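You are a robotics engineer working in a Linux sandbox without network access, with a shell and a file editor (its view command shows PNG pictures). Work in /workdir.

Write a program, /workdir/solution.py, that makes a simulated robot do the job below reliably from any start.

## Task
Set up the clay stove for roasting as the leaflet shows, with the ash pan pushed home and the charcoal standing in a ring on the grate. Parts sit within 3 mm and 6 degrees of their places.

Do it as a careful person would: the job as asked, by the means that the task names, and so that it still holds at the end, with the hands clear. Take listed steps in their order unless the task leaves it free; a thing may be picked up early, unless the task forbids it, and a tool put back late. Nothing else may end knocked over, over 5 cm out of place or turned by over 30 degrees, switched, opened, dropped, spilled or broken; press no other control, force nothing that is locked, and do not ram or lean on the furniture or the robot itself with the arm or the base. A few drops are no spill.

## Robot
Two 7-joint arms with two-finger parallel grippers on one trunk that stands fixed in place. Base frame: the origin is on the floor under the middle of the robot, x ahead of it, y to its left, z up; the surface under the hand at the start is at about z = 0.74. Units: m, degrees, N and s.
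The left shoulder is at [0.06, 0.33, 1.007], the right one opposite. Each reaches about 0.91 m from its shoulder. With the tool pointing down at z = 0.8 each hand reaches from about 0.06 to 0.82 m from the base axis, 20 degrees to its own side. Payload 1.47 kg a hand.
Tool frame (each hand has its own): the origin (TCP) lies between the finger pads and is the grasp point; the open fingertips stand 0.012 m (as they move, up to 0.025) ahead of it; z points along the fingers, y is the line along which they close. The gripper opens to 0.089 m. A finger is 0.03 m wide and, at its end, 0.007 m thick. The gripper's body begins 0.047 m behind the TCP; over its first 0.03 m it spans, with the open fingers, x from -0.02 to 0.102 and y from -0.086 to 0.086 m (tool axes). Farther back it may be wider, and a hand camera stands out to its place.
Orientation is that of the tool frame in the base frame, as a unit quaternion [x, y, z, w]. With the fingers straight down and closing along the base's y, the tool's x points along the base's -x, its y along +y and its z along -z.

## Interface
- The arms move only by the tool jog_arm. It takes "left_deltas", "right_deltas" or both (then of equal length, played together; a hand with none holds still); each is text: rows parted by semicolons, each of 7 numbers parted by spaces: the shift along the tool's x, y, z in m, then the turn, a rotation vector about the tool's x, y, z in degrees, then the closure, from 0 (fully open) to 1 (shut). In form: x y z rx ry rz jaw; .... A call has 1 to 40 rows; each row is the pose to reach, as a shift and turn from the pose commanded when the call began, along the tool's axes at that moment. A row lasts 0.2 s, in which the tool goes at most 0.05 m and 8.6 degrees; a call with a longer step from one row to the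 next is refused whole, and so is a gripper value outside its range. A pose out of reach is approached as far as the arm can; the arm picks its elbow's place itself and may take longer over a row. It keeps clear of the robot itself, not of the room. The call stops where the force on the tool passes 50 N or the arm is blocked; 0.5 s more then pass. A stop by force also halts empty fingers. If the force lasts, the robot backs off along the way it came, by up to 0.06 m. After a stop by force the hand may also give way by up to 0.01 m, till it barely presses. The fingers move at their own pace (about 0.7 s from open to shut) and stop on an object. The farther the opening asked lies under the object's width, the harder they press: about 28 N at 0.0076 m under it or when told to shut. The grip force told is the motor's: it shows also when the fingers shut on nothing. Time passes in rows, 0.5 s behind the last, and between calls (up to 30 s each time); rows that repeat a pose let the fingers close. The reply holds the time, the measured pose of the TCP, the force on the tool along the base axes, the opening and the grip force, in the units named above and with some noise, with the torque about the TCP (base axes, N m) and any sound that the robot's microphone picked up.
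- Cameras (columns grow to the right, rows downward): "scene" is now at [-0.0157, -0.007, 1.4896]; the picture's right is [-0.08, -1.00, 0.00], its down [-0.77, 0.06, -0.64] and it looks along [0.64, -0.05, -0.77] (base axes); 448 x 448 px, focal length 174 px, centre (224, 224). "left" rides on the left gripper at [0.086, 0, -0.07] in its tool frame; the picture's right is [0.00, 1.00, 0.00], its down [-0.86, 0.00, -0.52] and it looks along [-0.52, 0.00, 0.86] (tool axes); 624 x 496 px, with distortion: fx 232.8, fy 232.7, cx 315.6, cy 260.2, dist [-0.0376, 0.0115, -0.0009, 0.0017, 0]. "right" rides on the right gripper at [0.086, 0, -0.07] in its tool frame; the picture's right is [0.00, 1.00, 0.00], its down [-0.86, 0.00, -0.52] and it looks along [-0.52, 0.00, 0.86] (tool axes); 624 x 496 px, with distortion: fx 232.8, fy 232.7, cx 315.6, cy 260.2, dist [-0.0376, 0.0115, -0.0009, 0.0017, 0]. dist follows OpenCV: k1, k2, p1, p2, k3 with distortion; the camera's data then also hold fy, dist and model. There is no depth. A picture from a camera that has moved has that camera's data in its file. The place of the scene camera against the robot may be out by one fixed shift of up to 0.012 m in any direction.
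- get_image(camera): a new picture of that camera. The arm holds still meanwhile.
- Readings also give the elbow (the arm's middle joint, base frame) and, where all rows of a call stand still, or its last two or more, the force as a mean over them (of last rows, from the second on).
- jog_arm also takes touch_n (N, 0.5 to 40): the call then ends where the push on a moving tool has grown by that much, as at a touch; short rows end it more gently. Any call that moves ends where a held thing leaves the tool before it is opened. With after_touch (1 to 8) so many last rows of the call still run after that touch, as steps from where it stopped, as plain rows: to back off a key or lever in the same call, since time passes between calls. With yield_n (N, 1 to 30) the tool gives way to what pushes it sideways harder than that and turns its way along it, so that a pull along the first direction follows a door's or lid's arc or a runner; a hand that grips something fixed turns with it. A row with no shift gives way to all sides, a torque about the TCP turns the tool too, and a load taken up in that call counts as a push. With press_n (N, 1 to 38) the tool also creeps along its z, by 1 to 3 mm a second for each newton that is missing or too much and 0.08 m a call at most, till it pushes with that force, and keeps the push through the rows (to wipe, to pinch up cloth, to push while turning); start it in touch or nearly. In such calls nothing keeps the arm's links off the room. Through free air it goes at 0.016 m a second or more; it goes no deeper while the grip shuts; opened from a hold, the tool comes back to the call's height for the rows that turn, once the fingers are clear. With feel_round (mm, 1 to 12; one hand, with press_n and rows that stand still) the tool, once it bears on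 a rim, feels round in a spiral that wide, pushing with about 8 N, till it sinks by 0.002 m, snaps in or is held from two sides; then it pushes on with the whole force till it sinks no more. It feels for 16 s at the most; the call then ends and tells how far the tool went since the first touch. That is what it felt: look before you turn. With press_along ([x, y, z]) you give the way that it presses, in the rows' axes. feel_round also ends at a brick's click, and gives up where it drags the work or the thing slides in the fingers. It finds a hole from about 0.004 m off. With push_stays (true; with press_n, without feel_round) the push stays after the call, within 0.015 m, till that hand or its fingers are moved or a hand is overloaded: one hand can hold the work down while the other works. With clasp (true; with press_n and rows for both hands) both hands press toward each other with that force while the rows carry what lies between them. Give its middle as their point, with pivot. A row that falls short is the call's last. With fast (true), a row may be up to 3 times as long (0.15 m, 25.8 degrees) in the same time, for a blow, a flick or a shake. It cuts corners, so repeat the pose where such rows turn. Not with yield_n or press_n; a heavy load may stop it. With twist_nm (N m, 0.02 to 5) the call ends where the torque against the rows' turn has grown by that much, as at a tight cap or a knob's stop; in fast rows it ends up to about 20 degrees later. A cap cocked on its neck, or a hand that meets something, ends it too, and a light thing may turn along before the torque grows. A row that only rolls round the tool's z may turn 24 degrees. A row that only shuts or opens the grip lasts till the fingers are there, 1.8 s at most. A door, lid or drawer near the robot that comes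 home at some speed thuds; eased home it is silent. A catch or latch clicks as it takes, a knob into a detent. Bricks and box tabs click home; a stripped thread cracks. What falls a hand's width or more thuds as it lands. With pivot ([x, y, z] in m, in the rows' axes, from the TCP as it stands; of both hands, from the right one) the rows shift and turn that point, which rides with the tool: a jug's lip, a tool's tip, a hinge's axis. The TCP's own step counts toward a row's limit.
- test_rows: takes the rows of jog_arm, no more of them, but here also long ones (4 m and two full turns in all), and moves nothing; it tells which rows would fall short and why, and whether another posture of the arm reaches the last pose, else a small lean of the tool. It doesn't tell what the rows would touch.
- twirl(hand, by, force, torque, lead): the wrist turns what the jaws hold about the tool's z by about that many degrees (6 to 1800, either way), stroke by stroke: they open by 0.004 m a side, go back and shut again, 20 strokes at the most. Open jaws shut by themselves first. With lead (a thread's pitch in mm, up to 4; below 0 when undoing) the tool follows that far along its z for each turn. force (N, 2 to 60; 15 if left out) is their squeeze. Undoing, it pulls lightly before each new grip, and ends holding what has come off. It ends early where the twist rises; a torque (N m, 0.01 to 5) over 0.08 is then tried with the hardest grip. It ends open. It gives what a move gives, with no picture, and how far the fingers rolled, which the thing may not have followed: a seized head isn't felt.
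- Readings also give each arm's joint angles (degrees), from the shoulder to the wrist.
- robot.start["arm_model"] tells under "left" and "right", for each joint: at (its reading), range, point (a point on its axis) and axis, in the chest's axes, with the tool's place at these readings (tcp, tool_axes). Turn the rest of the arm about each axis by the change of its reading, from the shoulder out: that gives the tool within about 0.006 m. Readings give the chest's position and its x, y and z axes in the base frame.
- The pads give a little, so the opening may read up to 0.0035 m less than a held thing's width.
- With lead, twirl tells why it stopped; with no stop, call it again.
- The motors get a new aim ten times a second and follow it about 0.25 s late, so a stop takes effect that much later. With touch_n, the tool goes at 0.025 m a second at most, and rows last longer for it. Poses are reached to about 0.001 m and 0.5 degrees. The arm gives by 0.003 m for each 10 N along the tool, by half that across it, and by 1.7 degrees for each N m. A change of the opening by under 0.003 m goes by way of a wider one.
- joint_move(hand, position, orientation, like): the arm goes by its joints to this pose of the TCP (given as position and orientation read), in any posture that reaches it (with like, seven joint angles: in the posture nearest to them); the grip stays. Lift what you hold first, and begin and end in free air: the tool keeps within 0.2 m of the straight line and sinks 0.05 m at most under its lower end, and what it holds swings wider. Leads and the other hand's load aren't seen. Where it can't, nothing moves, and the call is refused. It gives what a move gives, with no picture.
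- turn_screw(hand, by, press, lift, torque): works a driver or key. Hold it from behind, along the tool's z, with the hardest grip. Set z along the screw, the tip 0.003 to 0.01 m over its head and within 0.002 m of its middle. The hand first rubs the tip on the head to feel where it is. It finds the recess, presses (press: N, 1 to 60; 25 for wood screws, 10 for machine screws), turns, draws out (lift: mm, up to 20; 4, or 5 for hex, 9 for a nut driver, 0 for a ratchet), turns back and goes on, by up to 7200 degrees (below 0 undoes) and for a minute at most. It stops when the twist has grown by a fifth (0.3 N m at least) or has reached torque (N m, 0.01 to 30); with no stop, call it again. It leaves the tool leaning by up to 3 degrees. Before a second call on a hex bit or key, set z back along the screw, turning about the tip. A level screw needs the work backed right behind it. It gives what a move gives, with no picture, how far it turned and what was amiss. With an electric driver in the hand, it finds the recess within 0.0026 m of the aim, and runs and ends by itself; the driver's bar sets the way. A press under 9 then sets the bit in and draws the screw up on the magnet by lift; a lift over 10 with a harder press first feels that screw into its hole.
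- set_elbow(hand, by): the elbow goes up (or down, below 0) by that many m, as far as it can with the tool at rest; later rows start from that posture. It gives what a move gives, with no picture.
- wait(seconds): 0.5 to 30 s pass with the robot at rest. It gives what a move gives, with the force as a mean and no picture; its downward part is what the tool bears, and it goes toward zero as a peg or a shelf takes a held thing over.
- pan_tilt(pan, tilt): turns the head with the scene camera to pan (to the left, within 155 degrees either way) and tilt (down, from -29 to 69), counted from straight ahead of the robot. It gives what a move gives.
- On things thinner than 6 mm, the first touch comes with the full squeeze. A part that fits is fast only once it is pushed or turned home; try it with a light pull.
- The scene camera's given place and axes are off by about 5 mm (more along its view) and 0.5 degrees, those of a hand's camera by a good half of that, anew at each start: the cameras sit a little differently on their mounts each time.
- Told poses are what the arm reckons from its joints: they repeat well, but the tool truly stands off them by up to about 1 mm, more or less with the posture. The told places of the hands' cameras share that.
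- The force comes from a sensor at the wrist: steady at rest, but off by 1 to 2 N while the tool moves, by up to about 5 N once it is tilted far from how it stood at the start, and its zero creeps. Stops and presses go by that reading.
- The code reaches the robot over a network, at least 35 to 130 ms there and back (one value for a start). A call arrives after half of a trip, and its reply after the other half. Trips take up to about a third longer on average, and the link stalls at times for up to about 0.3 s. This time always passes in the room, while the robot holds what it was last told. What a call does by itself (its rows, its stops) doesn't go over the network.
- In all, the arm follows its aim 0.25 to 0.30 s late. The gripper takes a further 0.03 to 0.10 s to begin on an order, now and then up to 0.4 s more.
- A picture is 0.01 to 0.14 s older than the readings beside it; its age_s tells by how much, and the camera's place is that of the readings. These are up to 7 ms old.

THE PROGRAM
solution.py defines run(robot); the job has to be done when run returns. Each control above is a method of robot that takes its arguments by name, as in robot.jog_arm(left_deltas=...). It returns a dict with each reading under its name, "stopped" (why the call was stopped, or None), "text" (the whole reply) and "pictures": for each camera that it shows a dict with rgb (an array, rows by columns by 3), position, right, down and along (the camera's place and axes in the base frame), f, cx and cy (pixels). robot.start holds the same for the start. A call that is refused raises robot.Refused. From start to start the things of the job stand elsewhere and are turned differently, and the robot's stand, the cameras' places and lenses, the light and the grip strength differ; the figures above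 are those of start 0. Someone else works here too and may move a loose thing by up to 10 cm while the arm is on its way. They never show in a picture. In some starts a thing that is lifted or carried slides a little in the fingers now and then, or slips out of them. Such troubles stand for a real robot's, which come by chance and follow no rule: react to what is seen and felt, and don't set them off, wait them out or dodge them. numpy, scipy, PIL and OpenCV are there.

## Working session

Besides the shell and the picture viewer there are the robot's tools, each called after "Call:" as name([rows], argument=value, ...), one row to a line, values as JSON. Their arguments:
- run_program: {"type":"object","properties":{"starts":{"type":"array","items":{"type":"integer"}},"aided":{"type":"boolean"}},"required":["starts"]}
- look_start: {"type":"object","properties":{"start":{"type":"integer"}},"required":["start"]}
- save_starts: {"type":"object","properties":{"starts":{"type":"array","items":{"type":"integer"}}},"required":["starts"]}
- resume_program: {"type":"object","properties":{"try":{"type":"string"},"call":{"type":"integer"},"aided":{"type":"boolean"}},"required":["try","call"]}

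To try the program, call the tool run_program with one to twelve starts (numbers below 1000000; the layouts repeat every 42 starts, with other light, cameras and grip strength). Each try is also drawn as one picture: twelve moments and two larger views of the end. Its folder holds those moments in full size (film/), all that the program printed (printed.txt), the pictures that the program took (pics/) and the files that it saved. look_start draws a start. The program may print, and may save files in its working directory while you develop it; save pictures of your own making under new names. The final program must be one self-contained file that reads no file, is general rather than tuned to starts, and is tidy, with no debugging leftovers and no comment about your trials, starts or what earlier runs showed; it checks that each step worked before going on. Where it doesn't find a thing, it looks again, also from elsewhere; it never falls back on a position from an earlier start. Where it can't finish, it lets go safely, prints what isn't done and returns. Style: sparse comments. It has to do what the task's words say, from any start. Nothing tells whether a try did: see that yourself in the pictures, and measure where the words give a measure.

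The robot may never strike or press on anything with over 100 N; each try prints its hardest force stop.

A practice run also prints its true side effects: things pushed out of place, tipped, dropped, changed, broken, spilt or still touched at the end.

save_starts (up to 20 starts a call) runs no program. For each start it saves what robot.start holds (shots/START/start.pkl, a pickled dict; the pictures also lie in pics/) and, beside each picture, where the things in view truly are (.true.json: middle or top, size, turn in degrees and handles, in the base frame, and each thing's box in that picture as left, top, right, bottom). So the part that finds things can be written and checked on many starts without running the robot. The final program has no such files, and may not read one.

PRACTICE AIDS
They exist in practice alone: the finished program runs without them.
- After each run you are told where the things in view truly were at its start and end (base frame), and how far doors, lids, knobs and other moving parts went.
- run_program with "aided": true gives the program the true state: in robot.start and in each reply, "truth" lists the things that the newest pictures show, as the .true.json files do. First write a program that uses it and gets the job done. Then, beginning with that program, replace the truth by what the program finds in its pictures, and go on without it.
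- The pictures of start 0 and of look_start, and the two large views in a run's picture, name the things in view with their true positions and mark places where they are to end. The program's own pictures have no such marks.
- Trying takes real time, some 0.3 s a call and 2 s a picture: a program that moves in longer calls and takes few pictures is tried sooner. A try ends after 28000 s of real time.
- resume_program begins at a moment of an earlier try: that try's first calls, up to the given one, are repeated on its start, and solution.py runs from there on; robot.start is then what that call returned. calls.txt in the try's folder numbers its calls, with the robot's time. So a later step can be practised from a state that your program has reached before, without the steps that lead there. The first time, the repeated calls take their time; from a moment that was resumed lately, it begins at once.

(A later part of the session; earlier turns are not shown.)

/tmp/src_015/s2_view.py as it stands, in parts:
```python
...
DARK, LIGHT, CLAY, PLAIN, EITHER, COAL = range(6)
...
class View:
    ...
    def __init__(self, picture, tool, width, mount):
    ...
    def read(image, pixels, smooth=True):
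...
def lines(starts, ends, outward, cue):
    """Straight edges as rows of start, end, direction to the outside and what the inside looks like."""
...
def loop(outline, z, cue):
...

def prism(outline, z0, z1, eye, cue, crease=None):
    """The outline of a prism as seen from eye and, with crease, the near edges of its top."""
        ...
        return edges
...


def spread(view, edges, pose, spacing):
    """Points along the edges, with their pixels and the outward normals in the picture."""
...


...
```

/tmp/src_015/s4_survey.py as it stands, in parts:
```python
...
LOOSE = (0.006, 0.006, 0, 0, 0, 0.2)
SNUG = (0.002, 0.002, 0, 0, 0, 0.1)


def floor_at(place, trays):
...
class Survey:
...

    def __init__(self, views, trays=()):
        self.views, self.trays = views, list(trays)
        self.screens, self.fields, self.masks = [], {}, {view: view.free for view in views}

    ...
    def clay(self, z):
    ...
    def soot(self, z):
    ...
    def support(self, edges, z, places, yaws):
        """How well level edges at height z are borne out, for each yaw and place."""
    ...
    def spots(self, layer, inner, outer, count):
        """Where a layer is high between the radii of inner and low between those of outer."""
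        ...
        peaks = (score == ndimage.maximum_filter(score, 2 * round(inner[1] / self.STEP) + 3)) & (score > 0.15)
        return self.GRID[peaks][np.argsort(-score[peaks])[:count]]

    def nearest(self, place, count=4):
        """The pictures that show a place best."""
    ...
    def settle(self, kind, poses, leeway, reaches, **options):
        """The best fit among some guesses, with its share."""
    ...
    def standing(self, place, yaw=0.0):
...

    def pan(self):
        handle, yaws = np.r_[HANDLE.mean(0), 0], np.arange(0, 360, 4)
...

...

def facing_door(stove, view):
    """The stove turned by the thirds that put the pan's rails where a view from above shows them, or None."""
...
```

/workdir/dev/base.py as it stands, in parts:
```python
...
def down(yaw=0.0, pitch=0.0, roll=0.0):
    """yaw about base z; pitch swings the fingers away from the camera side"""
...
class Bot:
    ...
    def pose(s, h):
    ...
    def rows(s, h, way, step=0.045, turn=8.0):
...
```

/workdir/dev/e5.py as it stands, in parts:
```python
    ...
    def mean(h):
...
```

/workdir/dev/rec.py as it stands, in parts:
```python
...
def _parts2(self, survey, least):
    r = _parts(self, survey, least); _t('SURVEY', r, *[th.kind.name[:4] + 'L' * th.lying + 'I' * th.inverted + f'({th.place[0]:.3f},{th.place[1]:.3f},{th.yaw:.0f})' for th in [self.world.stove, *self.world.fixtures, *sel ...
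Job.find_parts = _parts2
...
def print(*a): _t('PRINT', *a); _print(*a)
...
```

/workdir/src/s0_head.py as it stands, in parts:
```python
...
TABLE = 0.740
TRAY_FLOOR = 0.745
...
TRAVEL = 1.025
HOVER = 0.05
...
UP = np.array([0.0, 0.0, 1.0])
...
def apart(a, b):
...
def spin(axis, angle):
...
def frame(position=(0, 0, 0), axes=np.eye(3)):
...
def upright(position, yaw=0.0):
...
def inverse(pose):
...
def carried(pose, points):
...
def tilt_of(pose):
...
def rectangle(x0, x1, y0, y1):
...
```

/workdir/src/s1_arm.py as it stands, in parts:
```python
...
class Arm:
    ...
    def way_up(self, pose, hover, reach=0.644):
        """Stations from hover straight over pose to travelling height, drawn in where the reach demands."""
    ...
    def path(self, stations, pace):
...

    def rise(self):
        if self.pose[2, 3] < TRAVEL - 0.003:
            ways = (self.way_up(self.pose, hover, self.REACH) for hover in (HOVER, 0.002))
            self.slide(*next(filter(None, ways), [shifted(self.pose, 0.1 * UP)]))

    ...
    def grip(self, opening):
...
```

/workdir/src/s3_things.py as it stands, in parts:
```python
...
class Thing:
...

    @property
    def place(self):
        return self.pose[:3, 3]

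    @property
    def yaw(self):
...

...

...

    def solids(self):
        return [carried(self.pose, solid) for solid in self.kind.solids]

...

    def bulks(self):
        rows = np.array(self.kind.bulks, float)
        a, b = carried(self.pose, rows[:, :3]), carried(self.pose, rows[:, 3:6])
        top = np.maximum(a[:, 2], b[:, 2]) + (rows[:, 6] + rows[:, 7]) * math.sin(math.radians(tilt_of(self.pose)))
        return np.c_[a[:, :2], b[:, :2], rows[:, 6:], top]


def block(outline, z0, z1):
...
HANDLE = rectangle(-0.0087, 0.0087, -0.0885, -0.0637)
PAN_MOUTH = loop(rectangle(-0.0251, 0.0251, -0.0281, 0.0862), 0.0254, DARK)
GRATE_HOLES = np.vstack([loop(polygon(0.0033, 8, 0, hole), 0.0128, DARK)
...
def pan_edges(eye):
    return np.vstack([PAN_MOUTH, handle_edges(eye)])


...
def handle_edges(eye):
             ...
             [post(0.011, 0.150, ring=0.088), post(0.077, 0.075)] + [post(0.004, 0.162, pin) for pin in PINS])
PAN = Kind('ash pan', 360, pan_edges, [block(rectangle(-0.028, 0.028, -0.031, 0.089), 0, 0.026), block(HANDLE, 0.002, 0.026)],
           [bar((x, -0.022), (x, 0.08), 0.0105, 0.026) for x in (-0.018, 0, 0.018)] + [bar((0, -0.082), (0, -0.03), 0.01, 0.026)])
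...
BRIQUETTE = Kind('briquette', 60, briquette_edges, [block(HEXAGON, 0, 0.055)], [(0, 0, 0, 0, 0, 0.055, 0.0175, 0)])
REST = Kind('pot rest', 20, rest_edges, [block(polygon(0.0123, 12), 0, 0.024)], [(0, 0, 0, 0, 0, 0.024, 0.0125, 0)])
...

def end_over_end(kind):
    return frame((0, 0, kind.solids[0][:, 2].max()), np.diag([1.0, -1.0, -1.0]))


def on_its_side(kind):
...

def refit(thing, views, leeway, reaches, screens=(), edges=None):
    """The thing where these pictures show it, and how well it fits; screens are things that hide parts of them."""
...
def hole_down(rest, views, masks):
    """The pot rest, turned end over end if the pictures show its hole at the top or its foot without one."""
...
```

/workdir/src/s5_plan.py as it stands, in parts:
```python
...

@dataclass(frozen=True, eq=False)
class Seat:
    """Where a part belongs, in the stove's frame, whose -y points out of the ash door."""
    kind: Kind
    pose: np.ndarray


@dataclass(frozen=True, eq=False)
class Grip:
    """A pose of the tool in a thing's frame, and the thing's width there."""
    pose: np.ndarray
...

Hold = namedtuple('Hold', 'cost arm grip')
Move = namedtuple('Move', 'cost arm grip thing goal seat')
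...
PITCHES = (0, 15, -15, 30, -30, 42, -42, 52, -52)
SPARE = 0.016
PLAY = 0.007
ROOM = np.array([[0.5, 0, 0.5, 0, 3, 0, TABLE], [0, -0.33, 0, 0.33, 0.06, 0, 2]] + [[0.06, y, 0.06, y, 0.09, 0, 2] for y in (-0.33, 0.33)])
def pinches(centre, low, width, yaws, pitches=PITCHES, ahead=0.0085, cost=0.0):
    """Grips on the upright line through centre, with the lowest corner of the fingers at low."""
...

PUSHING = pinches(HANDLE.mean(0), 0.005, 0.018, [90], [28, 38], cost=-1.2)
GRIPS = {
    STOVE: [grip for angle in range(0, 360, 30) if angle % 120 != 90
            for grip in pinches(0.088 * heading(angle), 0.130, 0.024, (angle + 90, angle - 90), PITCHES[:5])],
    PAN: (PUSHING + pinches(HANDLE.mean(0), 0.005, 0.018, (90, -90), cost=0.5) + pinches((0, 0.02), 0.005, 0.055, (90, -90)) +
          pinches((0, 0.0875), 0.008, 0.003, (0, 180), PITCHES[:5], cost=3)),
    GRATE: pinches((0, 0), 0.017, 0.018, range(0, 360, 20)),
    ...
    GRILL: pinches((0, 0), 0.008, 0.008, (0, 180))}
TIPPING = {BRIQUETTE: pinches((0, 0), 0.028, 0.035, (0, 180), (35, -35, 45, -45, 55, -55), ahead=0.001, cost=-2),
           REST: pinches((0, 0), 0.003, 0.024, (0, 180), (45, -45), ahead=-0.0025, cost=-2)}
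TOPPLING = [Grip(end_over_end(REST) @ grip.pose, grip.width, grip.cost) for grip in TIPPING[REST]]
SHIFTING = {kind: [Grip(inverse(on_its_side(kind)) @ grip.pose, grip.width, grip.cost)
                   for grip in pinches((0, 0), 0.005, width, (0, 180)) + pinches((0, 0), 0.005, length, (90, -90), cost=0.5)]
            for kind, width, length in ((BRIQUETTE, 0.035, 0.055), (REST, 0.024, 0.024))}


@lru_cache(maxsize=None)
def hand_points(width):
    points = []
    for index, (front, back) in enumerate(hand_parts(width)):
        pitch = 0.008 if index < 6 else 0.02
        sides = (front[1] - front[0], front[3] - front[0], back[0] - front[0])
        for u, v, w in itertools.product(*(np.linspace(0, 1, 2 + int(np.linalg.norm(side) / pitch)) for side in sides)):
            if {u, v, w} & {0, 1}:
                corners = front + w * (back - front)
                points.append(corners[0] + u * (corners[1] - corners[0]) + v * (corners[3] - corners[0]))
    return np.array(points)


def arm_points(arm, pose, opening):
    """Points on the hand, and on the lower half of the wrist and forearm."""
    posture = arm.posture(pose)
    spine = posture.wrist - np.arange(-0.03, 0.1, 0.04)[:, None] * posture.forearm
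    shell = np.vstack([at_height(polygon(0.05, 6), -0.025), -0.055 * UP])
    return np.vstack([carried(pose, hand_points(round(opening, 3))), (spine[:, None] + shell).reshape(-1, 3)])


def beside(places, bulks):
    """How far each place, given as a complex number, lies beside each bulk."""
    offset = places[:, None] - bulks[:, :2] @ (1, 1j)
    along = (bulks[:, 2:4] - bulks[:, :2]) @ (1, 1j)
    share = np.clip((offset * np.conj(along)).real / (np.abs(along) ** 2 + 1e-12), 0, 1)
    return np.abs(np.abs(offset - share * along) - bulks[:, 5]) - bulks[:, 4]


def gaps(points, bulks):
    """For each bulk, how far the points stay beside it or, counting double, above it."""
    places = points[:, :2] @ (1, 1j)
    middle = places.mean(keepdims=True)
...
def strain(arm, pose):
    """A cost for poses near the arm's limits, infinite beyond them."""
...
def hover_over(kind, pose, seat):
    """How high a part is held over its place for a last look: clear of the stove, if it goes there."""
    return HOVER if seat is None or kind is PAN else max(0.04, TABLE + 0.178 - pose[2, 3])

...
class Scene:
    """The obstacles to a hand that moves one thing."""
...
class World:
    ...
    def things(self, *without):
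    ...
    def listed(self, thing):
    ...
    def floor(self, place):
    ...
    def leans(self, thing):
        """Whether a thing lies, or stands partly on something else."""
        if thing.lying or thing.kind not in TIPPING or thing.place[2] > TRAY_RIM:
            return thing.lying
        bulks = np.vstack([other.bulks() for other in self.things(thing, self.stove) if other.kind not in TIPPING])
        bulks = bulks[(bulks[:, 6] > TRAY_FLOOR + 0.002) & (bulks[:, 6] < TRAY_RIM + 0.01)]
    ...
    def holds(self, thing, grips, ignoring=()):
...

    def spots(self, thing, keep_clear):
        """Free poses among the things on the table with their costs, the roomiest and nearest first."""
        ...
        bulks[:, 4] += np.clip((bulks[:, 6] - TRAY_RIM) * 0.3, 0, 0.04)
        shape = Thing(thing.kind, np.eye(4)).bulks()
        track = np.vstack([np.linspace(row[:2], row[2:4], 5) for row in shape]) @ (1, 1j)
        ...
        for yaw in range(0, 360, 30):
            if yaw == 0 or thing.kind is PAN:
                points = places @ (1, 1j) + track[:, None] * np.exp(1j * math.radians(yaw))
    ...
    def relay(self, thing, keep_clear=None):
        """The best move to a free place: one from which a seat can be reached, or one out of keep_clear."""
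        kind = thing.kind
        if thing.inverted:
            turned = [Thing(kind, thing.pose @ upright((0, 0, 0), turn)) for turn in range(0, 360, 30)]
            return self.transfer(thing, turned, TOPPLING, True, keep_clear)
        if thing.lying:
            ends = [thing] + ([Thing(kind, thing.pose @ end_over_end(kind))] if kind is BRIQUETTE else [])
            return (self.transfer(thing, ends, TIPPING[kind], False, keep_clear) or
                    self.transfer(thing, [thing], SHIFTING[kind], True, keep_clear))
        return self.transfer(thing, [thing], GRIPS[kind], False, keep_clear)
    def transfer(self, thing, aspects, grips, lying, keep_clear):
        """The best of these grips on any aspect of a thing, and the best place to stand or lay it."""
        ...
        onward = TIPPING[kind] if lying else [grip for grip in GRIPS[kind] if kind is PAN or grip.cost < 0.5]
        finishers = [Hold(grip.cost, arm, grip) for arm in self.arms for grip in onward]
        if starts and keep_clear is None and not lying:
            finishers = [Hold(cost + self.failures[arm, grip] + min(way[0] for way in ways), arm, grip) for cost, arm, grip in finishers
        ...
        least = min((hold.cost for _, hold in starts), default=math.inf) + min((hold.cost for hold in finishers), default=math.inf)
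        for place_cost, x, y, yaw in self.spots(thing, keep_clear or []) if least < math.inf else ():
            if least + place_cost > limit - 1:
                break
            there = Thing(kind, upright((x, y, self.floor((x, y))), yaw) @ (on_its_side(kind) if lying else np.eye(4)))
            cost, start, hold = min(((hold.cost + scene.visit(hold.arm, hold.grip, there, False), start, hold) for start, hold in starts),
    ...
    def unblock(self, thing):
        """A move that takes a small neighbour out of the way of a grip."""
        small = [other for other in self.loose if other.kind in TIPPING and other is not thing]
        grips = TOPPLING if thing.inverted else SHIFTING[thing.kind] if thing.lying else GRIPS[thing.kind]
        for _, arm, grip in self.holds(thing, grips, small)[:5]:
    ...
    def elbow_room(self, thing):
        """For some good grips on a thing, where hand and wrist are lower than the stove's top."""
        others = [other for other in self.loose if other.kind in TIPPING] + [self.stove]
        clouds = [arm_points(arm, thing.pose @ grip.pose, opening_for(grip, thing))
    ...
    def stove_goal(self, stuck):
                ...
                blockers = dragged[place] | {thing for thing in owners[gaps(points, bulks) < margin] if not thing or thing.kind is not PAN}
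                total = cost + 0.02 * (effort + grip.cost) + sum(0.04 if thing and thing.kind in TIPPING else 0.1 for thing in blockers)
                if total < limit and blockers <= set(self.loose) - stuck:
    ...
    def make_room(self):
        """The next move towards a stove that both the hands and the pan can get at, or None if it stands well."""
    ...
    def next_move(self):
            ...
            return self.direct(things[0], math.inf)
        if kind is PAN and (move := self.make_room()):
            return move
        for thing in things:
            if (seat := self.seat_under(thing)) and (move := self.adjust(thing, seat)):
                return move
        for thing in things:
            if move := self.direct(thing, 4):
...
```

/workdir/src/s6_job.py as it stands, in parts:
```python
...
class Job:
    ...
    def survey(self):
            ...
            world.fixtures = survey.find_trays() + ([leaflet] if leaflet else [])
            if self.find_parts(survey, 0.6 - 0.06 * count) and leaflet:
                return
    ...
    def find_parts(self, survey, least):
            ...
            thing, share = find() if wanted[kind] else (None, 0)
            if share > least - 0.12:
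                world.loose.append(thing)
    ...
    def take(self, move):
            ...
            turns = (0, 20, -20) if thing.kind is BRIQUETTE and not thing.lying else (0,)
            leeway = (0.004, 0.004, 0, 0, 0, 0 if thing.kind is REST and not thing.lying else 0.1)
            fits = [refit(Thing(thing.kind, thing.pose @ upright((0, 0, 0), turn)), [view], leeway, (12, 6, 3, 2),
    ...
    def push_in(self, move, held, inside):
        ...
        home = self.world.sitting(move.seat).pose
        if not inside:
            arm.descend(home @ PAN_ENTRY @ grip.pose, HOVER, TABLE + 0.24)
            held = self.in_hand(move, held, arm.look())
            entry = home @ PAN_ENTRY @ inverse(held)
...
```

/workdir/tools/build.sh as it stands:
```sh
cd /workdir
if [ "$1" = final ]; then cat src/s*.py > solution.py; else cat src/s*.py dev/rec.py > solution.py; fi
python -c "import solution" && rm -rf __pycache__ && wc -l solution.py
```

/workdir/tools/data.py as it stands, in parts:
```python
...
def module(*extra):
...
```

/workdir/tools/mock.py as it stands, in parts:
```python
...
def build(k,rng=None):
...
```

```bash
cd /workdir; cp -r src /tmp/src_019; python - <<'E'
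def sub(f,a,b):
    s=open(f).read(); assert s.count(a)==1,(f,a,s.count(a)); open(f,'w').write(s.replace(a,b))
f='src/s2_view.py'
s=open(f).read(); i=s.index('def prism('); j=s.index('def spread(')
s=s[:i]+'''def prism(outline, z0, z1, eye, cue):
    """The outline of a prism as seen from eye or, with no cue to tell it by, all its visible edges."""
    shown = np.logical_or if cue == EITHER else np.not_equal
    low, high = loop(outline, z0, cue), loop(outline, z1, cue)
    facing = np.einsum('ij,ij->i', eye - low[:, :3], low[:, 6:9]) > 0
    sides = shown(facing, np.roll(facing, 1))
    edges = np.vstack([high[shown(facing, eye[2] > z1)], low[shown(facing, eye[2] < z0)],
                       lines(low[sides, :3], high[sides, :3], UP, cue)])
    edges[:, 6:9] = (edges[:, :3] + edges[:, 3:6]) / 2 - np.r_[outline.mean(0), (z0 + z1) / 2]
    return edges


'''+s[j:]
open(f,'w').write(s)

f='src/s3_things.py'
sub(f,'''    @property
    def inverted(self):
        return tilt_of(self.pose) > 130
''','''    @property
    def overturned(self):
        """Whether it takes two tippings to stand it up."""
        return self.lying and self.pose[2, :3] @ halfway(self.kind)[2, :3] < 0.7 if self.kind is PAN else tilt_of(self.pose) > 130
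''')
sub(f,'''        top = np.maximum(a[:, 2], b[:, 2]) + (rows[:, 6] + rows[:, 7]) * math.sin(math.radians(tilt_of(self.pose)))
        return np.c_[a[:, :2], b[:, :2], rows[:, 6:], top]
''','''        tops = np.full(len(rows), self.top()) if self.lying else b[:, 2]
        return np.c_[a[:, :2], b[:, :2], rows[:, 6:], tops]
''')
sub(f,'''    def bulks(self):''','''    def top(self):
        return np.vstack(self.solids())[:, 2].max()

    def bulks(self):''')
sub(f,'''PAN_MOUTH =''','''PAN_BODY = rectangle(-0.028, 0.028, -0.031, 0.089)
PAN_MOUTH =''')
sub(f,'''    return np.vstack([PAN_MOUTH, handle_edges(eye)])''','''    return np.vstack([PAN_MOUTH if eye[2] > 0.045 else prism(PAN_BODY, 0, 0.026, eye, EITHER), handle_edges(eye)])''')
sub(f,"block(rectangle(-0.028, 0.028, -0.031, 0.089), 0, 0.026)","block(PAN_BODY, 0, 0.026)")
s=open(f).read(); i=s.index('def end_over_end('); j=s.index('def refit(')
s=s[:i]+'''def tipped(kind, axis, angle):
    """The pose of a thing that is tipped about a level axis and rests on the floor, its middle over the origin."""
    axes = spin(axis, math.radians(angle))
    corners = kind.solids[0] @ axes.T
    return frame((*-corners.mean(0)[:2], -corners[:, 2].min()), axes)


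def end_over_end(kind):
    return tipped(kind, (1, 0, 0), 180)


def halfway(kind):
    """The pose from which one tipping stands a thing up: on its side or, for the pan, on its nose."""
    return tipped(kind, (1, 0, 0), -90) if kind is PAN else tipped(kind, (0, 1, 0), 90)


PAN_ON_TABLE = [tipped(PAN, (0, 1, 0), angle) for angle in (0, 180, 90, -90)]


'''+s[j:]
open(f,'w').write(s)

f='src/s4_survey.py'
s=open(f).read(); i=s.index('    def pan(self)'); j=s.index('def facing_door(')
s=s[:i]+'''    def likeness(self, thing):
        """How well a small thing fits each picture by itself, as the cameras disagree by millimetres."""
        shares = [refit(thing, [view], SNUG, (3, 2), self.screens)[1] for view in self.nearest(thing.middle())]
        return sum(shares) / max(1, np.count_nonzero(shares))

    def pan_resting(self, attitude):
        handle, body = (carried(attitude, solid) for solid in PAN.solids[::-1])
        handle, low, high = handle.mean(0), body.min(0), body.max(0)
        top = loop(rectangle(low[0], high[0], low[1], high[1]) - handle[:2], 0, EITHER)
        guesses, yaws = [], np.arange(0, 360, 4)
        for place in self.spots(self.clay(TRAY_FLOOR + handle[2]), (0, 0.009), (0.021, 0.03), 10):
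            yaw = yaws[self.support(top, TRAY_FLOOR + high[2] - 0.003, place[None], yaws).argmax()]
            guesses.append(self.standing(place - carried(upright((0, 0, 0), yaw), handle), yaw) @ attitude)
        thing = self.settle(PAN, guesses, LOOSE, (5, 3, 2))[0]
        return thing, self.likeness(thing) if thing else 0.0

    def pan(self):
        """The ash pan, whichever way up it is."""
        fits = [self.pan_resting(PAN_ON_TABLE[0])]
        if fits[0][1] < 0.7:
            fits += map(self.pan_resting, PAN_ON_TABLE[1:] + [halfway(PAN)])
        return max(fits, key=lambda fitted: fitted[1])

    def pieces(self, kind):
        """Briquettes or pot rests, standing or lying, with the best fits first."""
        if kind is BRIQUETTE:
            places = self.spots(self.soot(TABLE + 0.024), (0, 0.014), (0.034, 0.045), 16)
        else:
            places = self.spots(self.clay(TABLE + 0.015), (0, 0.009), (0.021, 0.03), 10)
        fits = []
        for place in places:
            guesses = [self.standing(place, yaw) for yaw in np.arange(0, kind.period, 20)]
            thing = self.settle(kind, guesses, LOOSE, (6, 3, 2))[0]
            share = self.likeness(thing)
            if share < 0.85:
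                guesses = [self.standing(place, yaw) @ halfway(kind) for yaw in range(0, 360 if kind is REST else 180, 30)]
                other = self.settle(kind, guesses, LOOSE, (6, 3, 2))[0]
                if self.likeness(other) > share + 0.05:
                    thing, share = other, self.likeness(other)
            fits.append((hole_down(thing, self.views, self.masks.values()) if kind is REST else thing, share))
        return sorted(fits, key=lambda fitted: -fitted[1])


'''+s[j:]
open(f,'w').write(s)
sub(f,'''        return self.GRID[peaks][np.argsort''','''        if len(self.trays) == 2:
            middle = (self.trays[0].place + self.trays[1].place) / 2
            peaks &= np.all(np.abs(self.GRID - middle[:2]) < TABLE_REACH, -1)
        return self.GRID[peaks][np.argsort''')
sub(f,'''SNUG = (0.002, 0.002, 0, 0, 0, 0.1)
''','''SNUG = (0.002, 0.002, 0, 0, 0, 0.1)
TABLE_REACH = (0.42, 0.61)
''')
sub(f,'''    def __init__(self, views, trays=()):
        self.views, self.trays = views, list(trays)''','''    def __init__(self, views):
        self.views, self.trays = views, []''')
E
cat > /tmp/evp.py <<'E'
import sys; sys.path.insert(0,'/workdir/tools')
from surveys import *
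import time
m=module()
print([np.round(m.halfway(k),4).tolist() for k in (m.BRIQUETTE,m.REST)])
for run,k,S,T,w in surveys(m,sys.argv[1],False):
    t=[t for t in T if t['name']=='ash pan']
    if not t or m.apart(t[0]['centre'],w[0][1][:3,3])<0.08: continue
    t=t[0]; out=[]; t0=time.time()
    for A in m.PAN_ON_TABLE+[m.halfway(m.PAN)]:
        th,s=S.pan_resting(A); out.append(f"{s:.2f}({m.apart(np.vstack(th.solids())[[0,1,2,3,4,5,6,7]].mean(0)*0+m.carried(th.pose,np.array([0,0,.013])),t['centre'])*1000:.0f})" if th else '-')
    print(run,k,t['tilt'],*out,f'{time.time()-t0:.0f}s',flush=True)
E
(OMP_NUM_THREADS=1 python /tmp/evp.py '01[35]*' > /tmp/pa.txt & OMP_NUM_THREADS=1 python /tmp/evp.py '019*' > /tmp/pb.txt; wait) 2>&1 | tail; cat /tmp/pa.txt /tmp/pb.txt
```

```text
Traceback (most recent call last):
  File "/tmp/evp.py", line 4, in <module>
    m=module()
  File "/workdir/tools/data.py", line 6, in module
    for f in sorted(glob.glob('/workdir/src/s*.py')): exec(compile(open(f).read(),f,'exec'),m.__dict__)
                                                      ~~~~^^^^^^^^^^^^^^^^^^^^^^^^^^^^^^^^^^^^^^^^^^^^^
  File "/workdir/src/s5_plan.py", line 57, in <module>
    SHIFTING = {kind: [Grip(inverse(on_its_side(kind)) @ grip.pose, grip.width, grip.cost)
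                                    ^^^^^^^^^^^
NameError: name 'on_its_side' is not defined
```

```bash
cd /workdir; python - <<'E'
def sub(f,a,b,n=1):
    s=open(f).read(); assert s.count(a)==n,(f,a,s.count(a)); open(f,'w').write(s.replace(a,b))
f='src/s5_plan.py'
s=open(f).read(); i=s.index('TIPPING = {'); j=s.index('@lru_cache(maxsize=None)\ndef hand_points')
s=s[:i]+'''TIPPING = {PAN: by_the_handle(PAN_ON_TABLE[0]),
           BRIQUETTE: pinches((0, 0), 0.028, 0.035, (0, 180), (35, -35, 45, -45, 55, -55), ahead=0.001, cost=-2),
           REST: pinches((0, 0), 0.003, 0.024, (0, 180), (45, -45), ahead=-0.0025, cost=-2)}
TOPPLING = {PAN: [grip for attitude in PAN_ON_TABLE[1:] for grip in by_the_handle(attitude)],
            REST: resting(end_over_end(REST), TIPPING[REST])}
SHIFTING = {kind: resting(halfway(kind), pinches((0, 0), 0.005, width, (0, 180)) + pinches((0, 0), 0.005, length, (90, -90), cost=0.5))
            for kind, width, length in ((BRIQUETTE, 0.035, 0.055), (REST, 0.024, 0.024))}


'''+s[j:]
open(f,'w').write(s)
sub(f,'''PUSHING = pinches(''','''def resting(attitude, grips):
    """Grips on a thing that rests in this attitude, in its own frame."""
    return [replace(grip, pose=inverse(attitude) @ grip.pose) for grip in grips]


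def by_the_handle(attitude):
    """Slanting grips, with which the pan can also hang nose down."""
    handle = carried(attitude, PAN.solids[1])
    centre, width = handle.mean(0), round(np.ptp(handle[:, 0]), 3)
    return resting(attitude, [grip for way in (1, -1) for depth in (0.008, 0.004) for grip in pinches(
        centre, centre[2] - depth, width, [90 * way], way * np.array([38, 45, 52]), ahead=0.005, cost=-250 * depth)])


PUSHING = pinches(''')
sub(f,'''    """How high a part is held over its place for a last look: clear of the stove, if it goes there."""
''','''    """How high a part is held over its place: clear of the stove, if it goes there or hangs low."""
    if kind is PAN and pose[2, 1] < -0.7:
        return 0.2
''')
sub(f,"if thing.lying or thing.kind not in TIPPING or","if thing.lying or thing.kind not in SMALL or")
sub(f,"if other.kind not in TIPPING])","if other.kind not in SMALL])")
sub(f,"if other.kind in TIPPING and other is not thing]","if other.kind in SMALL and other is not thing]")
sub(f,"if other.kind in TIPPING] + [self.stove]","if other.kind in SMALL] + [self.stove]")
sub(f,"thing and thing.kind in TIPPING else","thing and thing.kind in SMALL else")
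sub(f,"SPARE = 0.016\n","SMALL = (BRIQUETTE, REST)\nSPARE = 0.016\n")
sub(f,'''        if thing.inverted:
            turned = [Thing(kind, thing.pose @ upright((0, 0, 0), turn)) for turn in range(0, 360, 30)]
            return self.transfer(thing, turned, TOPPLING, True, keep_clear)
''','''        if thing.overturned:
            turned = [Thing(kind, thing.pose @ upright((0, 0, 0), turn)) for turn in range(0, 360, 30 if kind is REST else 360)]
            return self.transfer(thing, turned, TOPPLING[kind], True, keep_clear)
''')
sub(f,"self.transfer(thing, [thing], SHIFTING[kind], True, keep_clear))","self.transfer(thing, [thing], SHIFTING.get(kind, []), True, keep_clear))")
sub(f,"(on_its_side(kind) if lying","(halfway(kind) if lying")
sub(f,"grips = TOPPLING if thing.inverted else SHIFTING[thing.kind] if thing.lying else GRIPS[thing.kind]",
      "grips = (TOPPLING if thing.overturned else TIPPING | SHIFTING if thing.lying else GRIPS)[thing.kind]")
sub(f,'''        if kind is PAN and (move := self.make_room()):''','''        for thing in things:
            if kind is PAN and thing.lying and (move := self.relay(thing) or self.unblock(thing)):
                return move
        if kind is PAN and (move := self.make_room()):''')
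f='src/s1_arm.py'
sub(f,'''    def rise(self):
        if self.pose[2, 3] < TRAVEL - 0.003:
            ways = (self.way_up(self.pose, hover, self.REACH) for hover in (HOVER, 0.002))''','''    def rise(self, straight=HOVER):
        if self.pose[2, 3] < TRAVEL - 0.003:
            ways = (self.way_up(self.pose, hover, self.REACH) for hover in (straight, 0.002))''')
f='src/s6_job.py'
sub(f,'''            if not inside:
                arm.rise()
''','''            if not inside:
                arm.rise(hover_over(kind, thing.pose, None))
''')
sub(f,"leeway = (0.004, 0.004, 0, 0, 0, 0 if thing.kind is REST and not thing.lying else 0.1)","leeway = (0.004, 0.004, 0.002 * thing.lying, 0, 0, 0 if thing.kind is REST and not thing.lying else 0.1)")
sub(f,"self.find_parts(survey, 0.6 - 0.06 * count)","self.find_parts(survey, 0.7 - 0.05 * count)")
sub(f,"if share > least - 0.12:","if share > least - 0.22:")
f='src/s4_survey.py'
sub(f,'''            guesses.append(self.standing(place - carried(upright((0, 0, 0), yaw), handle), yaw) @ attitude)
''','''            middle = place - carried(upright((0, 0, 0), yaw), handle)[:2]
            guesses.append(upright((*middle, max(floor_at(part, self.trays) for part in (middle, place))), yaw) @ attitude)
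''')
sub('dev/rec.py',"th.inverted","th.overturned")
E
grep -n "on_its_side\|inverted" src/*.py tools/*.py dev/rec.py
(OMP_NUM_THREADS=1 python /tmp/evp.py '01[35]*' > /tmp/pa.txt & OMP_NUM_THREADS=1 python /tmp/evp.py '019*' > /tmp/pb.txt; wait) 2>&1 | tail; cat /tmp/pa.txt /tmp/pb.txt
```

```text
[[[0.0, 0.0, 1.0, -0.0275], [0.0, 1.0, 0.0, -0.0], [-1.0, 0.0, 0.0, 0.0154], [0.0, 0.0, 0.0, 1.0]], [[0.0, 0.0, 1.0, -0.012], [0.0, 1.0, 0.0, -0.0], [-1.0, 0.0, 0.0, 0.0123], [0.0, 0.0, 0.0, 1.0]]]
013_start1 0 0 0.95(0) 0.79(2) 0.31(13) 0.37(758) 0.15(800) 5s
013_start1 1 0 0.95(1) 0.80(2) 0.34(832) 0.33(829) 0.21(855) 4s
013_start2 0 0 0.95(1) 0.66(1) 0.31(737) 0.30(631) 0.30(199) 5s
013_start2 3 0 0.90(0) 0.75(1) 0.32(413) 0.37(415) 0.30(750) 4s
013_start3 0 0 0.90(0) 0.77(1) 0.34(2) 0.30(17) 0.19(72) 5s
013_start9 0 0 0.96(1) 0.75(2) 0.43(939) 0.58(936) 0.46(644) 5s
013_start9 3 0 0.96(1) 0.70(2) 0.33(888) 0.32(879) 0.54(644) 4s
013_start9 5 0 0.83(2) 0.75(1) 0.56(1060) 0.38(1062) 0.50(935) 5s
015_start13 0 0 0.90(2) 0.64(2) 0.40(11) 0.30(9) 0.21(568) 5s
015_start15 0 0 0.89(1) 0.68(2) 0.42(14) 0.36(422) 0.37(265) 6s
015_start18 0 0 0.95(2) 0.74(1) 0.33(869) 0.40(2) 0.36(798) 5s
015_start18 5 0 0.96(1) 0.76(1) 0.33(868) 0.40(3) 0.26(875) 4s
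015_start24 0 0 0.93(1) 0.62(2) 0.25(797) 0.27(5) 0.26(630) 5s
015_start24 2 0 0.92(1) 0.69(1) 0.32(797) 0.35(827) 0.21(629) 4s
015_start24 3 0 0.93(1) 0.66(2) 0.30(814) 0.25(817) 0.19(732) 7s
015_start24 5 0 0.84(0) 0.80(1) 0.29(758) 0.51(14) 0.23(531) 4s
015_start24 6 0 0.77(0) 0.77(1) 0.31(736) 0.35(11) 0.23(566) 7s
015_start26 0 0 0.92(1) 0.72(1) 0.38(10) 0.33(11) 0.38(756) 5s
015_start32 0 0 0.92(1) 0.68(1) 0.35(453) 0.40(6) 0.27(794) 5s
015_start34 0 0 0.91(3) 0.72(2) 0.42(4) 0.35(8) 0.19(774) 5s
015_start34 4 0 0.76(2) 0.66(1) 0.36(1153) 0.30(11) 0.15(133) 4s
015_start4 0 0 0.93(1) 0.75(1) 0.33(479) 0.31(483) 0.36(524) 5s
015_start40 0 0 0.97(1) 0.73(2) 0.20(852) 0.42(2) 0.34(74) 4s
015_start41 0 0 0.89(2) 0.71(2) 0.34(785) 0.26(661) 0.36(348) 5s
015_start41 2 0 0.69(4) 0.71(1) 0.44(665) 0.29(754) 0.29(466) 5s
015_start5 0 0 0.95(2) 0.76(1) 0.28(174) 0.39(7) 0.43(577) 5s
015_start5 4 0 0.98(1) 0.62(2) 0.42(689) 0.33(688) 0.32(676) 4s
015_start5 5 0 0.92(1) 0.68(1) 0.43(662) 0.37(688) 0.26(676) 6s
[[[0.0, 0.0, 1.0, -0.0275], [0.0, 1.0, 0.0, -0.0], [-1.0, 0.0, 0.0, 0.0154], [0.0, 0.0, 0.0, 1.0]], [[0.0, 0.0, 1.0, -0.012], [0.0, 1.0, 0.0, -0.0], [-1.0, 0.0, 0.0, 0.0123], [0.0, 0.0, 0.0, 1.0]]]
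019_start10 0 0 0.96(1) 0.78(1) 0.27(841) 0.38(16) 0.21(814) 5s
019_start10 3 178 0.42(2) 0.79(2) 0.35(640) 0.30(622) 0.22(310) 4s
019_start11 0 0 0.94(0) 0.64(2) 0.28(22) 0.36(18) 0.65(647) 4s
019_start12 0 0 0.78(1) 0.71(0) 0.33(27) 0.36(781) 0.16(573) 5s
019_start14 0 0 0.91(2) 0.70(2) 0.44(939) 0.35(2) 0.21(851) 5s
019_start14 2 0 0.87(1) 0.65(1) 0.37(905) 0.36(918) 0.22(832) 4s
019_start14 2 0 0.94(3) 0.63(2) 0.53(895) 0.63(916) 0.27(929) 4s
019_start15 0 0 0.88(1) 0.65(2) 0.43(14) 0.40(442) 0.29(268) 5s
019_start16 0 0 0.91(2) 0.57(2) 0.28(859) 0.32(20) 0.36(675) 5s
019_start16 2 0 0.93(2) 0.54(2) 0.29(859) 0.30(20) 0.19(760) 4s
019_start5 0 0 0.95(1) 0.76(1) 0.26(174) 0.44(2) 0.36(608) 5s
019_start6 0 0 0.89(0) 0.66(2) 0.42(897) 0.50(898) 0.30(887) 5s
019_start60 0 0 0.96(1) 0.75(1) 0.34(1) 0.35(2) 0.00(797) 5s
019_start60 5 0 0.92(1) 0.71(1) 0.39(3) 0.43(2) 0.31(876) 4s
019_start7 0 0 0.97(1) 0.75(1) 0.35(5) 0.37(4) 0.00(624) 5s
019_start7 3 0 0.96(0) 0.79(1) 0.34(407) 0.32(899) 0.31(622) 5s
019_start7 4 0 0.95(0) 0.77(1) 0.27(184) 0.40(942) 0.21(618) 7s
019_start79 0 0 0.96(1) 0.81(0) 0.40(1) 0.36(4) 0.27(564) 5s
019_start79 4 0 0.93(1) 0.75(1) 0.41(2) 0.46(4) 0.24(568) 4s
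019_start79 5 0 0.94(1) 0.68(1) 0.36(11) 0.38(8) 0.23(751) 7s
019_start8 0 0 0.92(1) 0.72(0) 0.38(13) 0.26(12) 0.36(492) 5s
```

```bash
cd /workdir; python - <<'E'
def sub(f,a,b,n=1):
    s=open(f).read(); assert s.count(a)==n,(f,a,s.count(a)); open(f,'w').write(s.replace(a,b))
f='src/s4_survey.py'
sub(f,"if fits[0][1] < 0.7:","if fits[0][1] < 0.6:")
sub(f,"sum(shares) / max(1, np.count_nonzero(shares))","sum(shares) / max(1.25, np.count_nonzero(shares))")
E
cat > tools/flip.py <<'E'
import sys; sys.path.insert(0,'/workdir/tools')
from mock import *
rng=np.random.default_rng(int(sys.argv[1]))
for k in range(int(sys.argv[1]),42,2):
    W=build(k); pan=[t for t in W.loose if t.kind is m.PAN][0]; W.loose.remove(pan); a=rng.choice([1,1,1,2,3])
    for _ in range(200):
        p=pan.place[:2]+rng.normal(0,.09,2); yaw=pan.yaw+rng.normal(0,40)
        th=m.Thing(m.PAN,m.upright((*p,W.floor(p)),yaw)@m.PAN_ON_TABLE[a])
        pts=np.vstack([np.linspace(s,s.mean(0),4).reshape(-1,3) for s in th.solids()]); pts[:,2]=.75
        if p[0]<.85 and m.gaps(pts,m.Scene(W.things()).bulks).min()>0.002: break
    W.loose.append(th); out=[]; t=time.time()
    for i in range(8):
        if not any(t.lying for t in W.loose): break
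        mv=W.next_move()
        if mv is None: out.append('STUCK'); break
        out.append(mv.thing.kind.name[:3]+mv.arm.name[0]+str(pitch(mv.thing.pose@mv.grip.pose))+f'({mv.cost:.1f})')
        if mv.thing.kind is m.STOVE: W.stove=m.Thing(m.STOVE,mv.goal); continue
        W.loose.remove(W.listed(mv.thing)); W.loose.append(m.Thing(mv.thing.kind,mv.goal))
    print(k,a,p.round(2),round(yaw),*out,f'{time.time()-t:.0f}s',flush=True)
E
(OMP_NUM_THREADS=1 python tools/flip.py 0 > /tmp/pa.txt & OMP_NUM_THREADS=1 python tools/flip.py 1 > /tmp/pb.txt; wait) 2>&1 | tail; cat /tmp/pa.txt /tmp/pb.txt
```

```text
0 3 [0.63 0.15] -133 bril0(1.5) ashl38(1.6) brir15(0.9) ashl52(3.2) 2s
2 2 [ 0.83 -0.02] 38 stol0(0.0) STUCK 4s
4 3 [0.75 0.09] -87 ashl38(1.8) potr0(0.2) ashl52(2.5) 2s
6 1 [0.84 0.04] -88 potr15(1.0) stol0(0.0) STUCK 6s
8 3 [0.84 0.02] 11 stol0(0.0) STUCK 6s
10 1 [0.66 0.3 ] -104 bril0(0.5) ashl38(3.8) ashr52(0.6) 0s
12 3 [0.63 0.11] -58 ashl38(1.2) brir0(0.4) ashl52(2.1) 2s
14 1 [0.66 0.09] -141 ashl38(3.9) ashl52(2.3) 0s
16 3 [0.84 0.32] -27 potl0(0.2) bril0(1.0) stol0(0.0) STUCK 8s
18 3 [0.58 0.12] -88 ashl38(2.9) potr0(0.3) stor0(0.0) ashl52(0.7) 12s
20 1 [0.76 0.37] -43 stol0(0.0) STUCK 4s
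22 3 [0.81 0.42] -87 ashl38(1.2) bril15(0.8) stol0(0.0) ashl52(1.5) 5s
24 1 [0.79 0.09] 91 stol0(0.0) STUCK 4s
26 1 [0.77 0.13] 83 stor0(0.0) STUCK 5s
28 1 [0.65 0.28] -92 ashl38(2.6) ashl52(3.5) 0s
30 1 [0.66 0.21] 13 potr0(1.1) stol0(0.0) STUCK 9s
32 1 [0.79 0.24] -101 ashl38(2.9) stor0(0.0) ashl52(2.3) 4s
34 3 [0.67 0.05] -50 ashl38(2.5) ashl52(1.5) 0s
36 1 [0.41 0.04] -38 ashl38(3.7) ashr52(1.2) 0s
38 1 [0.72 0.13] -43 brir0(0.8) stor15(0.5) STUCK 10s
40 3 [ 0.79 -0.15] -80 ashr38(1.1) bril15(1.8) stol0(0.0) ashr52(2.3) 6s
1 1 [0.59 0.11] -8 potr0(0.3) stor0(0.2) STUCK 7s
3 1 [0.65 0.19] -106 bril0(0.5) bril0(0.7) ashl38(3.0) brir0(0.3) bril15(0.8) stol0(0.0) ashl52(2.6) 8s
5 1 [0.73 0.59] -107 ashl38(2.6) bril15(0.8) ashl52(1.4) 2s
7 2 [0.71 0.27] -72 ashl38(2.2) ashl52(2.3) 1s
9 1 [0.63 0.25] -102 bril0(0.7) ashl38(2.3) bril0(0.6) stol0(0.0) ashr52(2.6) 5s
11 3 [0.84 0.37] -82 ashl38(1.4) stol0(0.0) ashl52(3.1) 3s
13 3 [0.75 0.08] 150 bril0(0.2) stol0(0.0) STUCK 5s
15 3 [0.53 0.09] -62 ashl38(1.8) stol0(0.0) ashr52(1.1) 3s
17 3 [0.54 0.22] -134 stol0(0.0) STUCK 4s
19 1 [0.8  0.07] 56 stor0(0.0) STUCK 3s
21 3 [0.69 0.25] -42 brir0(1.1) stol0(0.0) STUCK 8s
23 1 [0.76 0.53] -157 STUCK 2s
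25 1 [0.54 0.25] -226 ashl38(2.8) stol0(0.0) ashl52(1.1) 3s
27 2 [0.64 0.25] -73 bril0(0.8) ashl38(1.8) stol0(0.0) ashr52(1.7) 4s
29 2 [0.66 0.31] -90 ashl38(1.3) stol0(0.0) ashl52(0.6) 3s
31 3 [0.74 0.04] -88 stor0(0.0) STUCK 4s
33 2 [0.71 0.35] -83 ashl38(1.1) ashl52(2.8) 1s
35 1 [0.8 0.1] -133 ashl38(1.9) potr15(1.4) ashr52(1.6) 2s
37 1 [0.65 0.19] -51 ashr38(1.6) brir0(0.3) ashl52(2.3) 3s
39 1 [0.72 0.26] -105 bril0(0.4) ashl38(2.0) stol0(0.0) ashl52(1.0) 2s
41 1 [0.74 0.17] 186 ashl38(2.0) brir30(2.3) ashl52(3.8) 3s
```

```bash
cd /workdir; python - <<'E'
def sub(f,a,b,n=1):
    s=open(f).read(); assert s.count(a)==n,(f,a,s.count(a)); open(f,'w').write(s.replace(a,b))
def cut(f,a,b,new):
    s=open(f).read(); i=s.index(a); j=s.index(b,i); open(f,'w').write(s[:i]+new+s[j:])
f='src/s3_things.py'
cut(f,'    @property\n    def overturned','    def solids(self)','')
sub('dev/rec.py',"th.overturned","(tilt_of(th.pose) > 130)")
f='src/s5_plan.py'
cut(f,'def resting(','PUSHING = pinches(','')
sub(f,'''Hold = namedtuple(''','''@dataclass(frozen=True, eq=False)
class Attitude:
    """A way for a thing to rest, with the grips that shift it like this and those that tip it into a better one."""
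    pose: np.ndarray
    shifting: list
    tipping: list = ()
    better: 'Attitude' = None


Hold = namedtuple(''')
cut(f,'TIPPING = {','@lru_cache(maxsize=None)\ndef hand_points','''TIPPING = {BRIQUETTE: pinches((0, 0), 0.028, 0.035, (0, 180), (35, -35, 45, -45, 55, -55), ahead=0.001, cost=-2),
           REST: pinches((0, 0), 0.003, 0.024, (0, 180), (45, -45), ahead=-0.0025, cost=-2)}


def resting(pose, grips):
    """Grips on a thing that rests in this pose, in its own frame."""
    return [replace(grip, pose=inverse(pose) @ grip.pose) for grip in grips]


def across(kind, pose):
    length, width, height = np.ptp(carried(pose, kind.solids[0]), axis=0).round(3)
    return resting(pose, [grip for size, yaws in ((width, (0, 180)), (length, (90, -90))) if size < 0.07
                          for grip in pinches((0, 0), max(0.005, height - 0.03), size, yaws, cost=10 * size)])


def by_the_handle(pose):
    """Slanting grips, with which the pan can also hang nose down."""
    handle = carried(pose, PAN.solids[1])
    centre, width = handle.mean(0), np.ptp(handle[:, 0]).round(3)
    return resting(pose, [grip for way in (1, -1) for depth in (0.008, 0.004) for grip in pinches(
        centre, centre[2] - depth, width, [90 * way], way * np.array([38, 45, 52]), ahead=0.005, cost=-250 * depth)])


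@lru_cache(maxsize=None)
def attitudes(kind):
    standing, side, end = Attitude(np.eye(4), GRIPS[kind]), halfway(kind), end_over_end(kind)
    if kind is PAN:
        nose = Attitude(side, [], by_the_handle(PAN_ON_TABLE[0]), standing)
        return [standing, nose] + [Attitude(pose, across(kind, pose), by_the_handle(pose), nose) for pose in PAN_ON_TABLE[1:]]
    if kind not in TIPPING:
        return [standing]
    lying = Attitude(side, across(kind, side), TIPPING[kind], standing)
    return [standing, lying, Attitude(end, across(kind, end), resting(end, TIPPING[kind]), lying)]


def attitude_of(thing):
    return max(attitudes(thing.kind), key=lambda attitude: attitude.pose[2, :3] @ thing.pose[2, :3])


def aspects(thing):
    """The poses that look the same as a thing's own but are tipped in another direction."""
    turns = [np.eye(4)]
    if thing.kind is BRIQUETTE:
        turns.append(tipped(BRIQUETTE, (1, 0, 0), 180))
    elif thing.kind is REST and tilt_of(thing.pose) > 130:
        turns = [upright((0, 0, 0), turn) for turn in range(0, 360, 30)]
    return [Thing(thing.kind, thing.pose @ turn) for turn in turns]


'''.replace("tipped(BRIQUETTE, (1, 0, 0), 180)","end_over_end(BRIQUETTE)"))
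s=open(f).read().replace('SMALL = (BRIQUETTE, REST)\n','').replace('SMALL','TIPPING'); open(f,'w').write(s)
sub(f,'''    def spots(self, thing, keep_clear):''','''    def spots(self, thing, attitude, keep_clear):''')
sub(f,"shape = Thing(thing.kind, np.eye(4)).bulks()","shape = Thing(thing.kind, attitude.pose).bulks()")
sub(f,"if yaw == 0 or thing.kind is PAN:","if yaw == 0 or track.any():")
cut(f,'''        kind = thing.kind
        if thing.overturned:''','''        finishers = [Hold(grip.cost, arm, grip)''','''        attitude = attitude_of(thing)
        return (attitude.better and self.transfer(thing, aspects(thing), attitude.tipping, attitude.better, keep_clear) or
                self.transfer(thing, [thing], attitude.shifting, attitude, keep_clear))

    def transfer(self, thing, looks, grips, attitude, keep_clear):
        """The best of these grips on any look of a thing, and the best place to leave it in this attitude."""
        kind, scene = thing.kind, Scene(self.things(thing))
        starts = [(look, hold) for look in looks for hold in self.holds(look, grips, [thing])]
        starts = sorted(starts, key=lambda start: start[1].cost)
        starts = [start for arm in self.arms for start in [start for start in starts if start[1].arm is arm][:3]]
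        onward = attitude.tipping or [grip for grip in GRIPS[kind] if kind is PAN or grip.cost < 0.5]
''')
sub(f,"if starts and keep_clear is None and not lying:","if starts and keep_clear is None and not attitude.better:")
sub(f,"self.spots(thing, keep_clear or [])","self.spots(thing, attitude, keep_clear or [])")
sub(f,"@ (halfway(kind) if lying else np.eye(4)))","@ attitude.pose)")
sub(f,"grips = (TOPPLING if thing.overturned else TIPPING | SHIFTING if thing.lying else GRIPS)[thing.kind]","grips = attitude_of(thing).shifting or attitude_of(thing).tipping")
sub(f,"(move := self.relay(thing) or self.unblock(thing)):","(move := self.relay(thing) or self.relay(thing, []) or self.unblock(thing)):")
E
(OMP_NUM_THREADS=1 python tools/flip.py 0 > /tmp/pa.txt & OMP_NUM_THREADS=1 python tools/flip.py 1 > /tmp/pb.txt; wait) 2>&1 | tail; cat /tmp/pa.txt /tmp/pb.txt
```

```text
0 3 [0.63 0.15] -133 ashl0(1.1) ashr38(1.3) ashr52(0.9) 0s
2 2 [ 0.83 -0.02] 38 stol0(0.0) ashl42(6.8) ashr38(0.7) ashr52(0.6) 2s
4 3 [0.75 0.09] -87 ashl38(0.7) ashl52(2.0) 0s
6 1 [0.84 0.04] -88 potr15(1.0) stol0(0.0) STUCK 5s
8 3 [0.84 0.02] 11 stol0(0.0) STUCK 6s
10 1 [0.66 0.3 ] -104 ashl0(3.1) ashl38(1.6) ashl52(3.3) 1s
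12 3 [0.63 0.11] -58 ashl38(1.1) ashl52(0.6) 0s
14 1 [0.66 0.09] -141 ashl38(3.2) ashr52(3.9) 1s
16 3 [0.84 0.32] -27 potl0(0.2) bril0(1.0) stol0(0.0) STUCK 10s
18 3 [0.58 0.12] -88 ashl38(2.9) ashl52(1.5) 0s
20 1 [0.76 0.37] -43 stol0(0.0) STUCK 5s
22 3 [0.81 0.42] -87 ashl38(1.0) ashl52(0.7) 0s
24 1 [0.79 0.09] 91 ashl30(3.9) ashl38(1.2) ashl52(0.5) 0s
26 1 [0.77 0.13] 83 ashl15(3.3) ashl38(1.2) ashl52(0.6) 0s
28 1 [0.65 0.28] -92 ashl45(2.8) ashl52(3.5) 0s
30 1 [0.66 0.21] 13 ashl15(4.0) ashr38(1.2) ashl52(1.6) 1s
32 1 [0.79 0.24] -101 ashl38(1.7) ashl52(0.6) 0s
34 3 [0.67 0.05] -50 ashl38(1.3) ashr52(1.5) 0s
36 1 [0.41 0.04] -38 ashl38(2.8) ashr52(0.7) 0s
38 1 [0.72 0.13] -43 brir0(0.8) stor15(0.5) STUCK 12s
40 3 [ 0.79 -0.15] -80 ashr38(0.8) ashr52(1.4) 0s
1 1 [0.59 0.11] -8 ashl15(5.4) ashl38(2.3) ashl52(2.8) 1s
3 1 [0.65 0.19] -106 brir0(0.3) bril15(1.0) stol0(0.0) STUCK 7s
5 1 [0.73 0.59] -107 ashl38(2.4) ashl52(0.4) 0s
7 2 [0.71 0.27] -72 ashl38(1.2) ashl52(2.3) 0s
9 1 [0.63 0.25] -102 bril0(0.5) stol0(0.0) STUCK 6s
11 3 [0.84 0.37] -82 ashl38(0.9) ashl52(1.3) 0s
13 3 [0.75 0.08] 150 ashr30(5.6) ashl38(1.6) ashl52(0.9) 0s
15 3 [0.53 0.09] -62 ashl38(1.5) ashl52(1.3) 0s
17 3 [0.54 0.22] -134 ashl0(0.6) ashl38(1.0) ashl52(1.6) 0s
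19 1 [0.8  0.07] 56 stor0(0.0) ashl30(4.3) ashl38(1.5) ashl52(1.2) 2s
21 3 [0.69 0.25] -42 ashl0(1.5) ashl38(1.3) ashl52(2.2) 1s
23 1 [0.76 0.53] -157 STUCK 1s
25 1 [0.54 0.25] -226 ashl38(2.6) ashl52(0.6) 0s
27 2 [0.64 0.25] -73 ashl0(1.4) ashl38(0.7) ashl52(2.8) 0s
29 2 [0.66 0.31] -90 ashl45(1.8) ashl52(1.2) 0s
31 3 [0.74 0.04] -88 stor0(0.0) ashl15(2.7) ashr38(1.6) ashr52(0.6) 2s
33 2 [0.71 0.35] -83 ashl38(1.0) ashl52(1.9) 1s
35 1 [0.8 0.1] -133 ashl38(1.6) ashr52(1.6) 0s
37 1 [0.65 0.19] -51 ashl38(1.2) ashr52(1.4) 0s
39 1 [0.72 0.26] -105 ashl42(6.8) ashl38(1.5) ashl52(0.8) 1s
41 1 [0.74 0.17] 186 ashl38(1.9) ashl52(0.5) 0s
```

```bash
cd /workdir; cat > /tmp/dbg.py <<'E'
import sys; sys.path.insert(0,'/workdir/tools')
from mock import *
for k,a,p,yaw in((38,1,(.72,.13),-43),(3,1,(.65,.19),-106),(9,1,(.63,.25),-102),(20,1,(.76,.37),-43),(23,1,(.76,.53),-157),(16,3,(.84,.32),-27),(6,1,(.84,.04),-88)):
    W=build(k); W.loose=[t for t in W.loose if t.kind is not m.PAN]
    th=m.Thing(m.PAN,m.upright((*p,W.floor(p)),yaw)@m.PAN_ON_TABLE[a]); W.loose.append(th); att=m.attitude_of(th)
    out=[]
    for g in att.shifting+att.tipping:
        for arm in W.arms:
            P=th.pose@g.pose
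            if m.strain(arm,P)<99:
                pts=m.arm_points(arm,P,g.width+.016); r=[(round(m.gaps(pts,o.bulks()).min()*1000),o.kind.name) for o in W.things(th)]
                out.append((min(r),g in att.tipping,arm.name[0],pitch(P),bool(arm.way_up(P,.05))))
    print(k,len(out),sorted(out)[::-1][:5])
E
python /tmp/dbg.py
```

```text
38 40 [((-1, 'tray'), False, 'l', 0, True), ((-1, 'tray'), False, 'l', 0, True), ((-4, 'stove'), False, 'l', 15, True), ((-4, 'stove'), False, 'l', 15, True), ((-9, 'stove'), True, 'r', 45, True)]
3 28 [((-5, 'grate'), False, 'l', 15, True), ((-7, 'grate'), False, 'l', 30, True), ((-8, 'grate'), False, 'r', 42, True), ((-8, 'grate'), False, 'r', 42, True), ((-8, 'grate'), False, 'l', 42, True)]
9 27 [((1, 'tray'), False, 'l', 30, True), ((0, 'tray'), False, 'l', 15, True), ((-3, 'grate'), False, 'l', 52, True), ((-3, 'grate'), False, 'l', 42, True), ((-3, 'grate'), False, 'l', 30, True)]
20 22 [((-9, 'grate'), False, 'l', 15, True), ((-9, 'grate'), False, 'l', 15, True), ((-9, 'grate'), False, 'l', 0, True), ((-9, 'grate'), False, 'l', 0, True), ((-10, 'stove'), True, 'l', 45, True)]
23 0 []
16 14 [((16, 'stove'), False, 'l', 52, True), ((16, 'stove'), False, 'l', 52, True), ((-9, 'stove'), True, 'l', 38, True), ((-10, 'stove'), True, 'l', 38, True), ((-11, 'stove'), True, 'l', 52, True)]
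6 30 [((-10, 'stove'), False, 'r', 52, True), ((-10, 'stove'), False, 'l', 52, True), ((-11, 'stove'), False, 'r', 52, True), ((-11, 'stove'), False, 'l', 52, True), ((-11, 'stove'), False, 'l', 42, True)]
```

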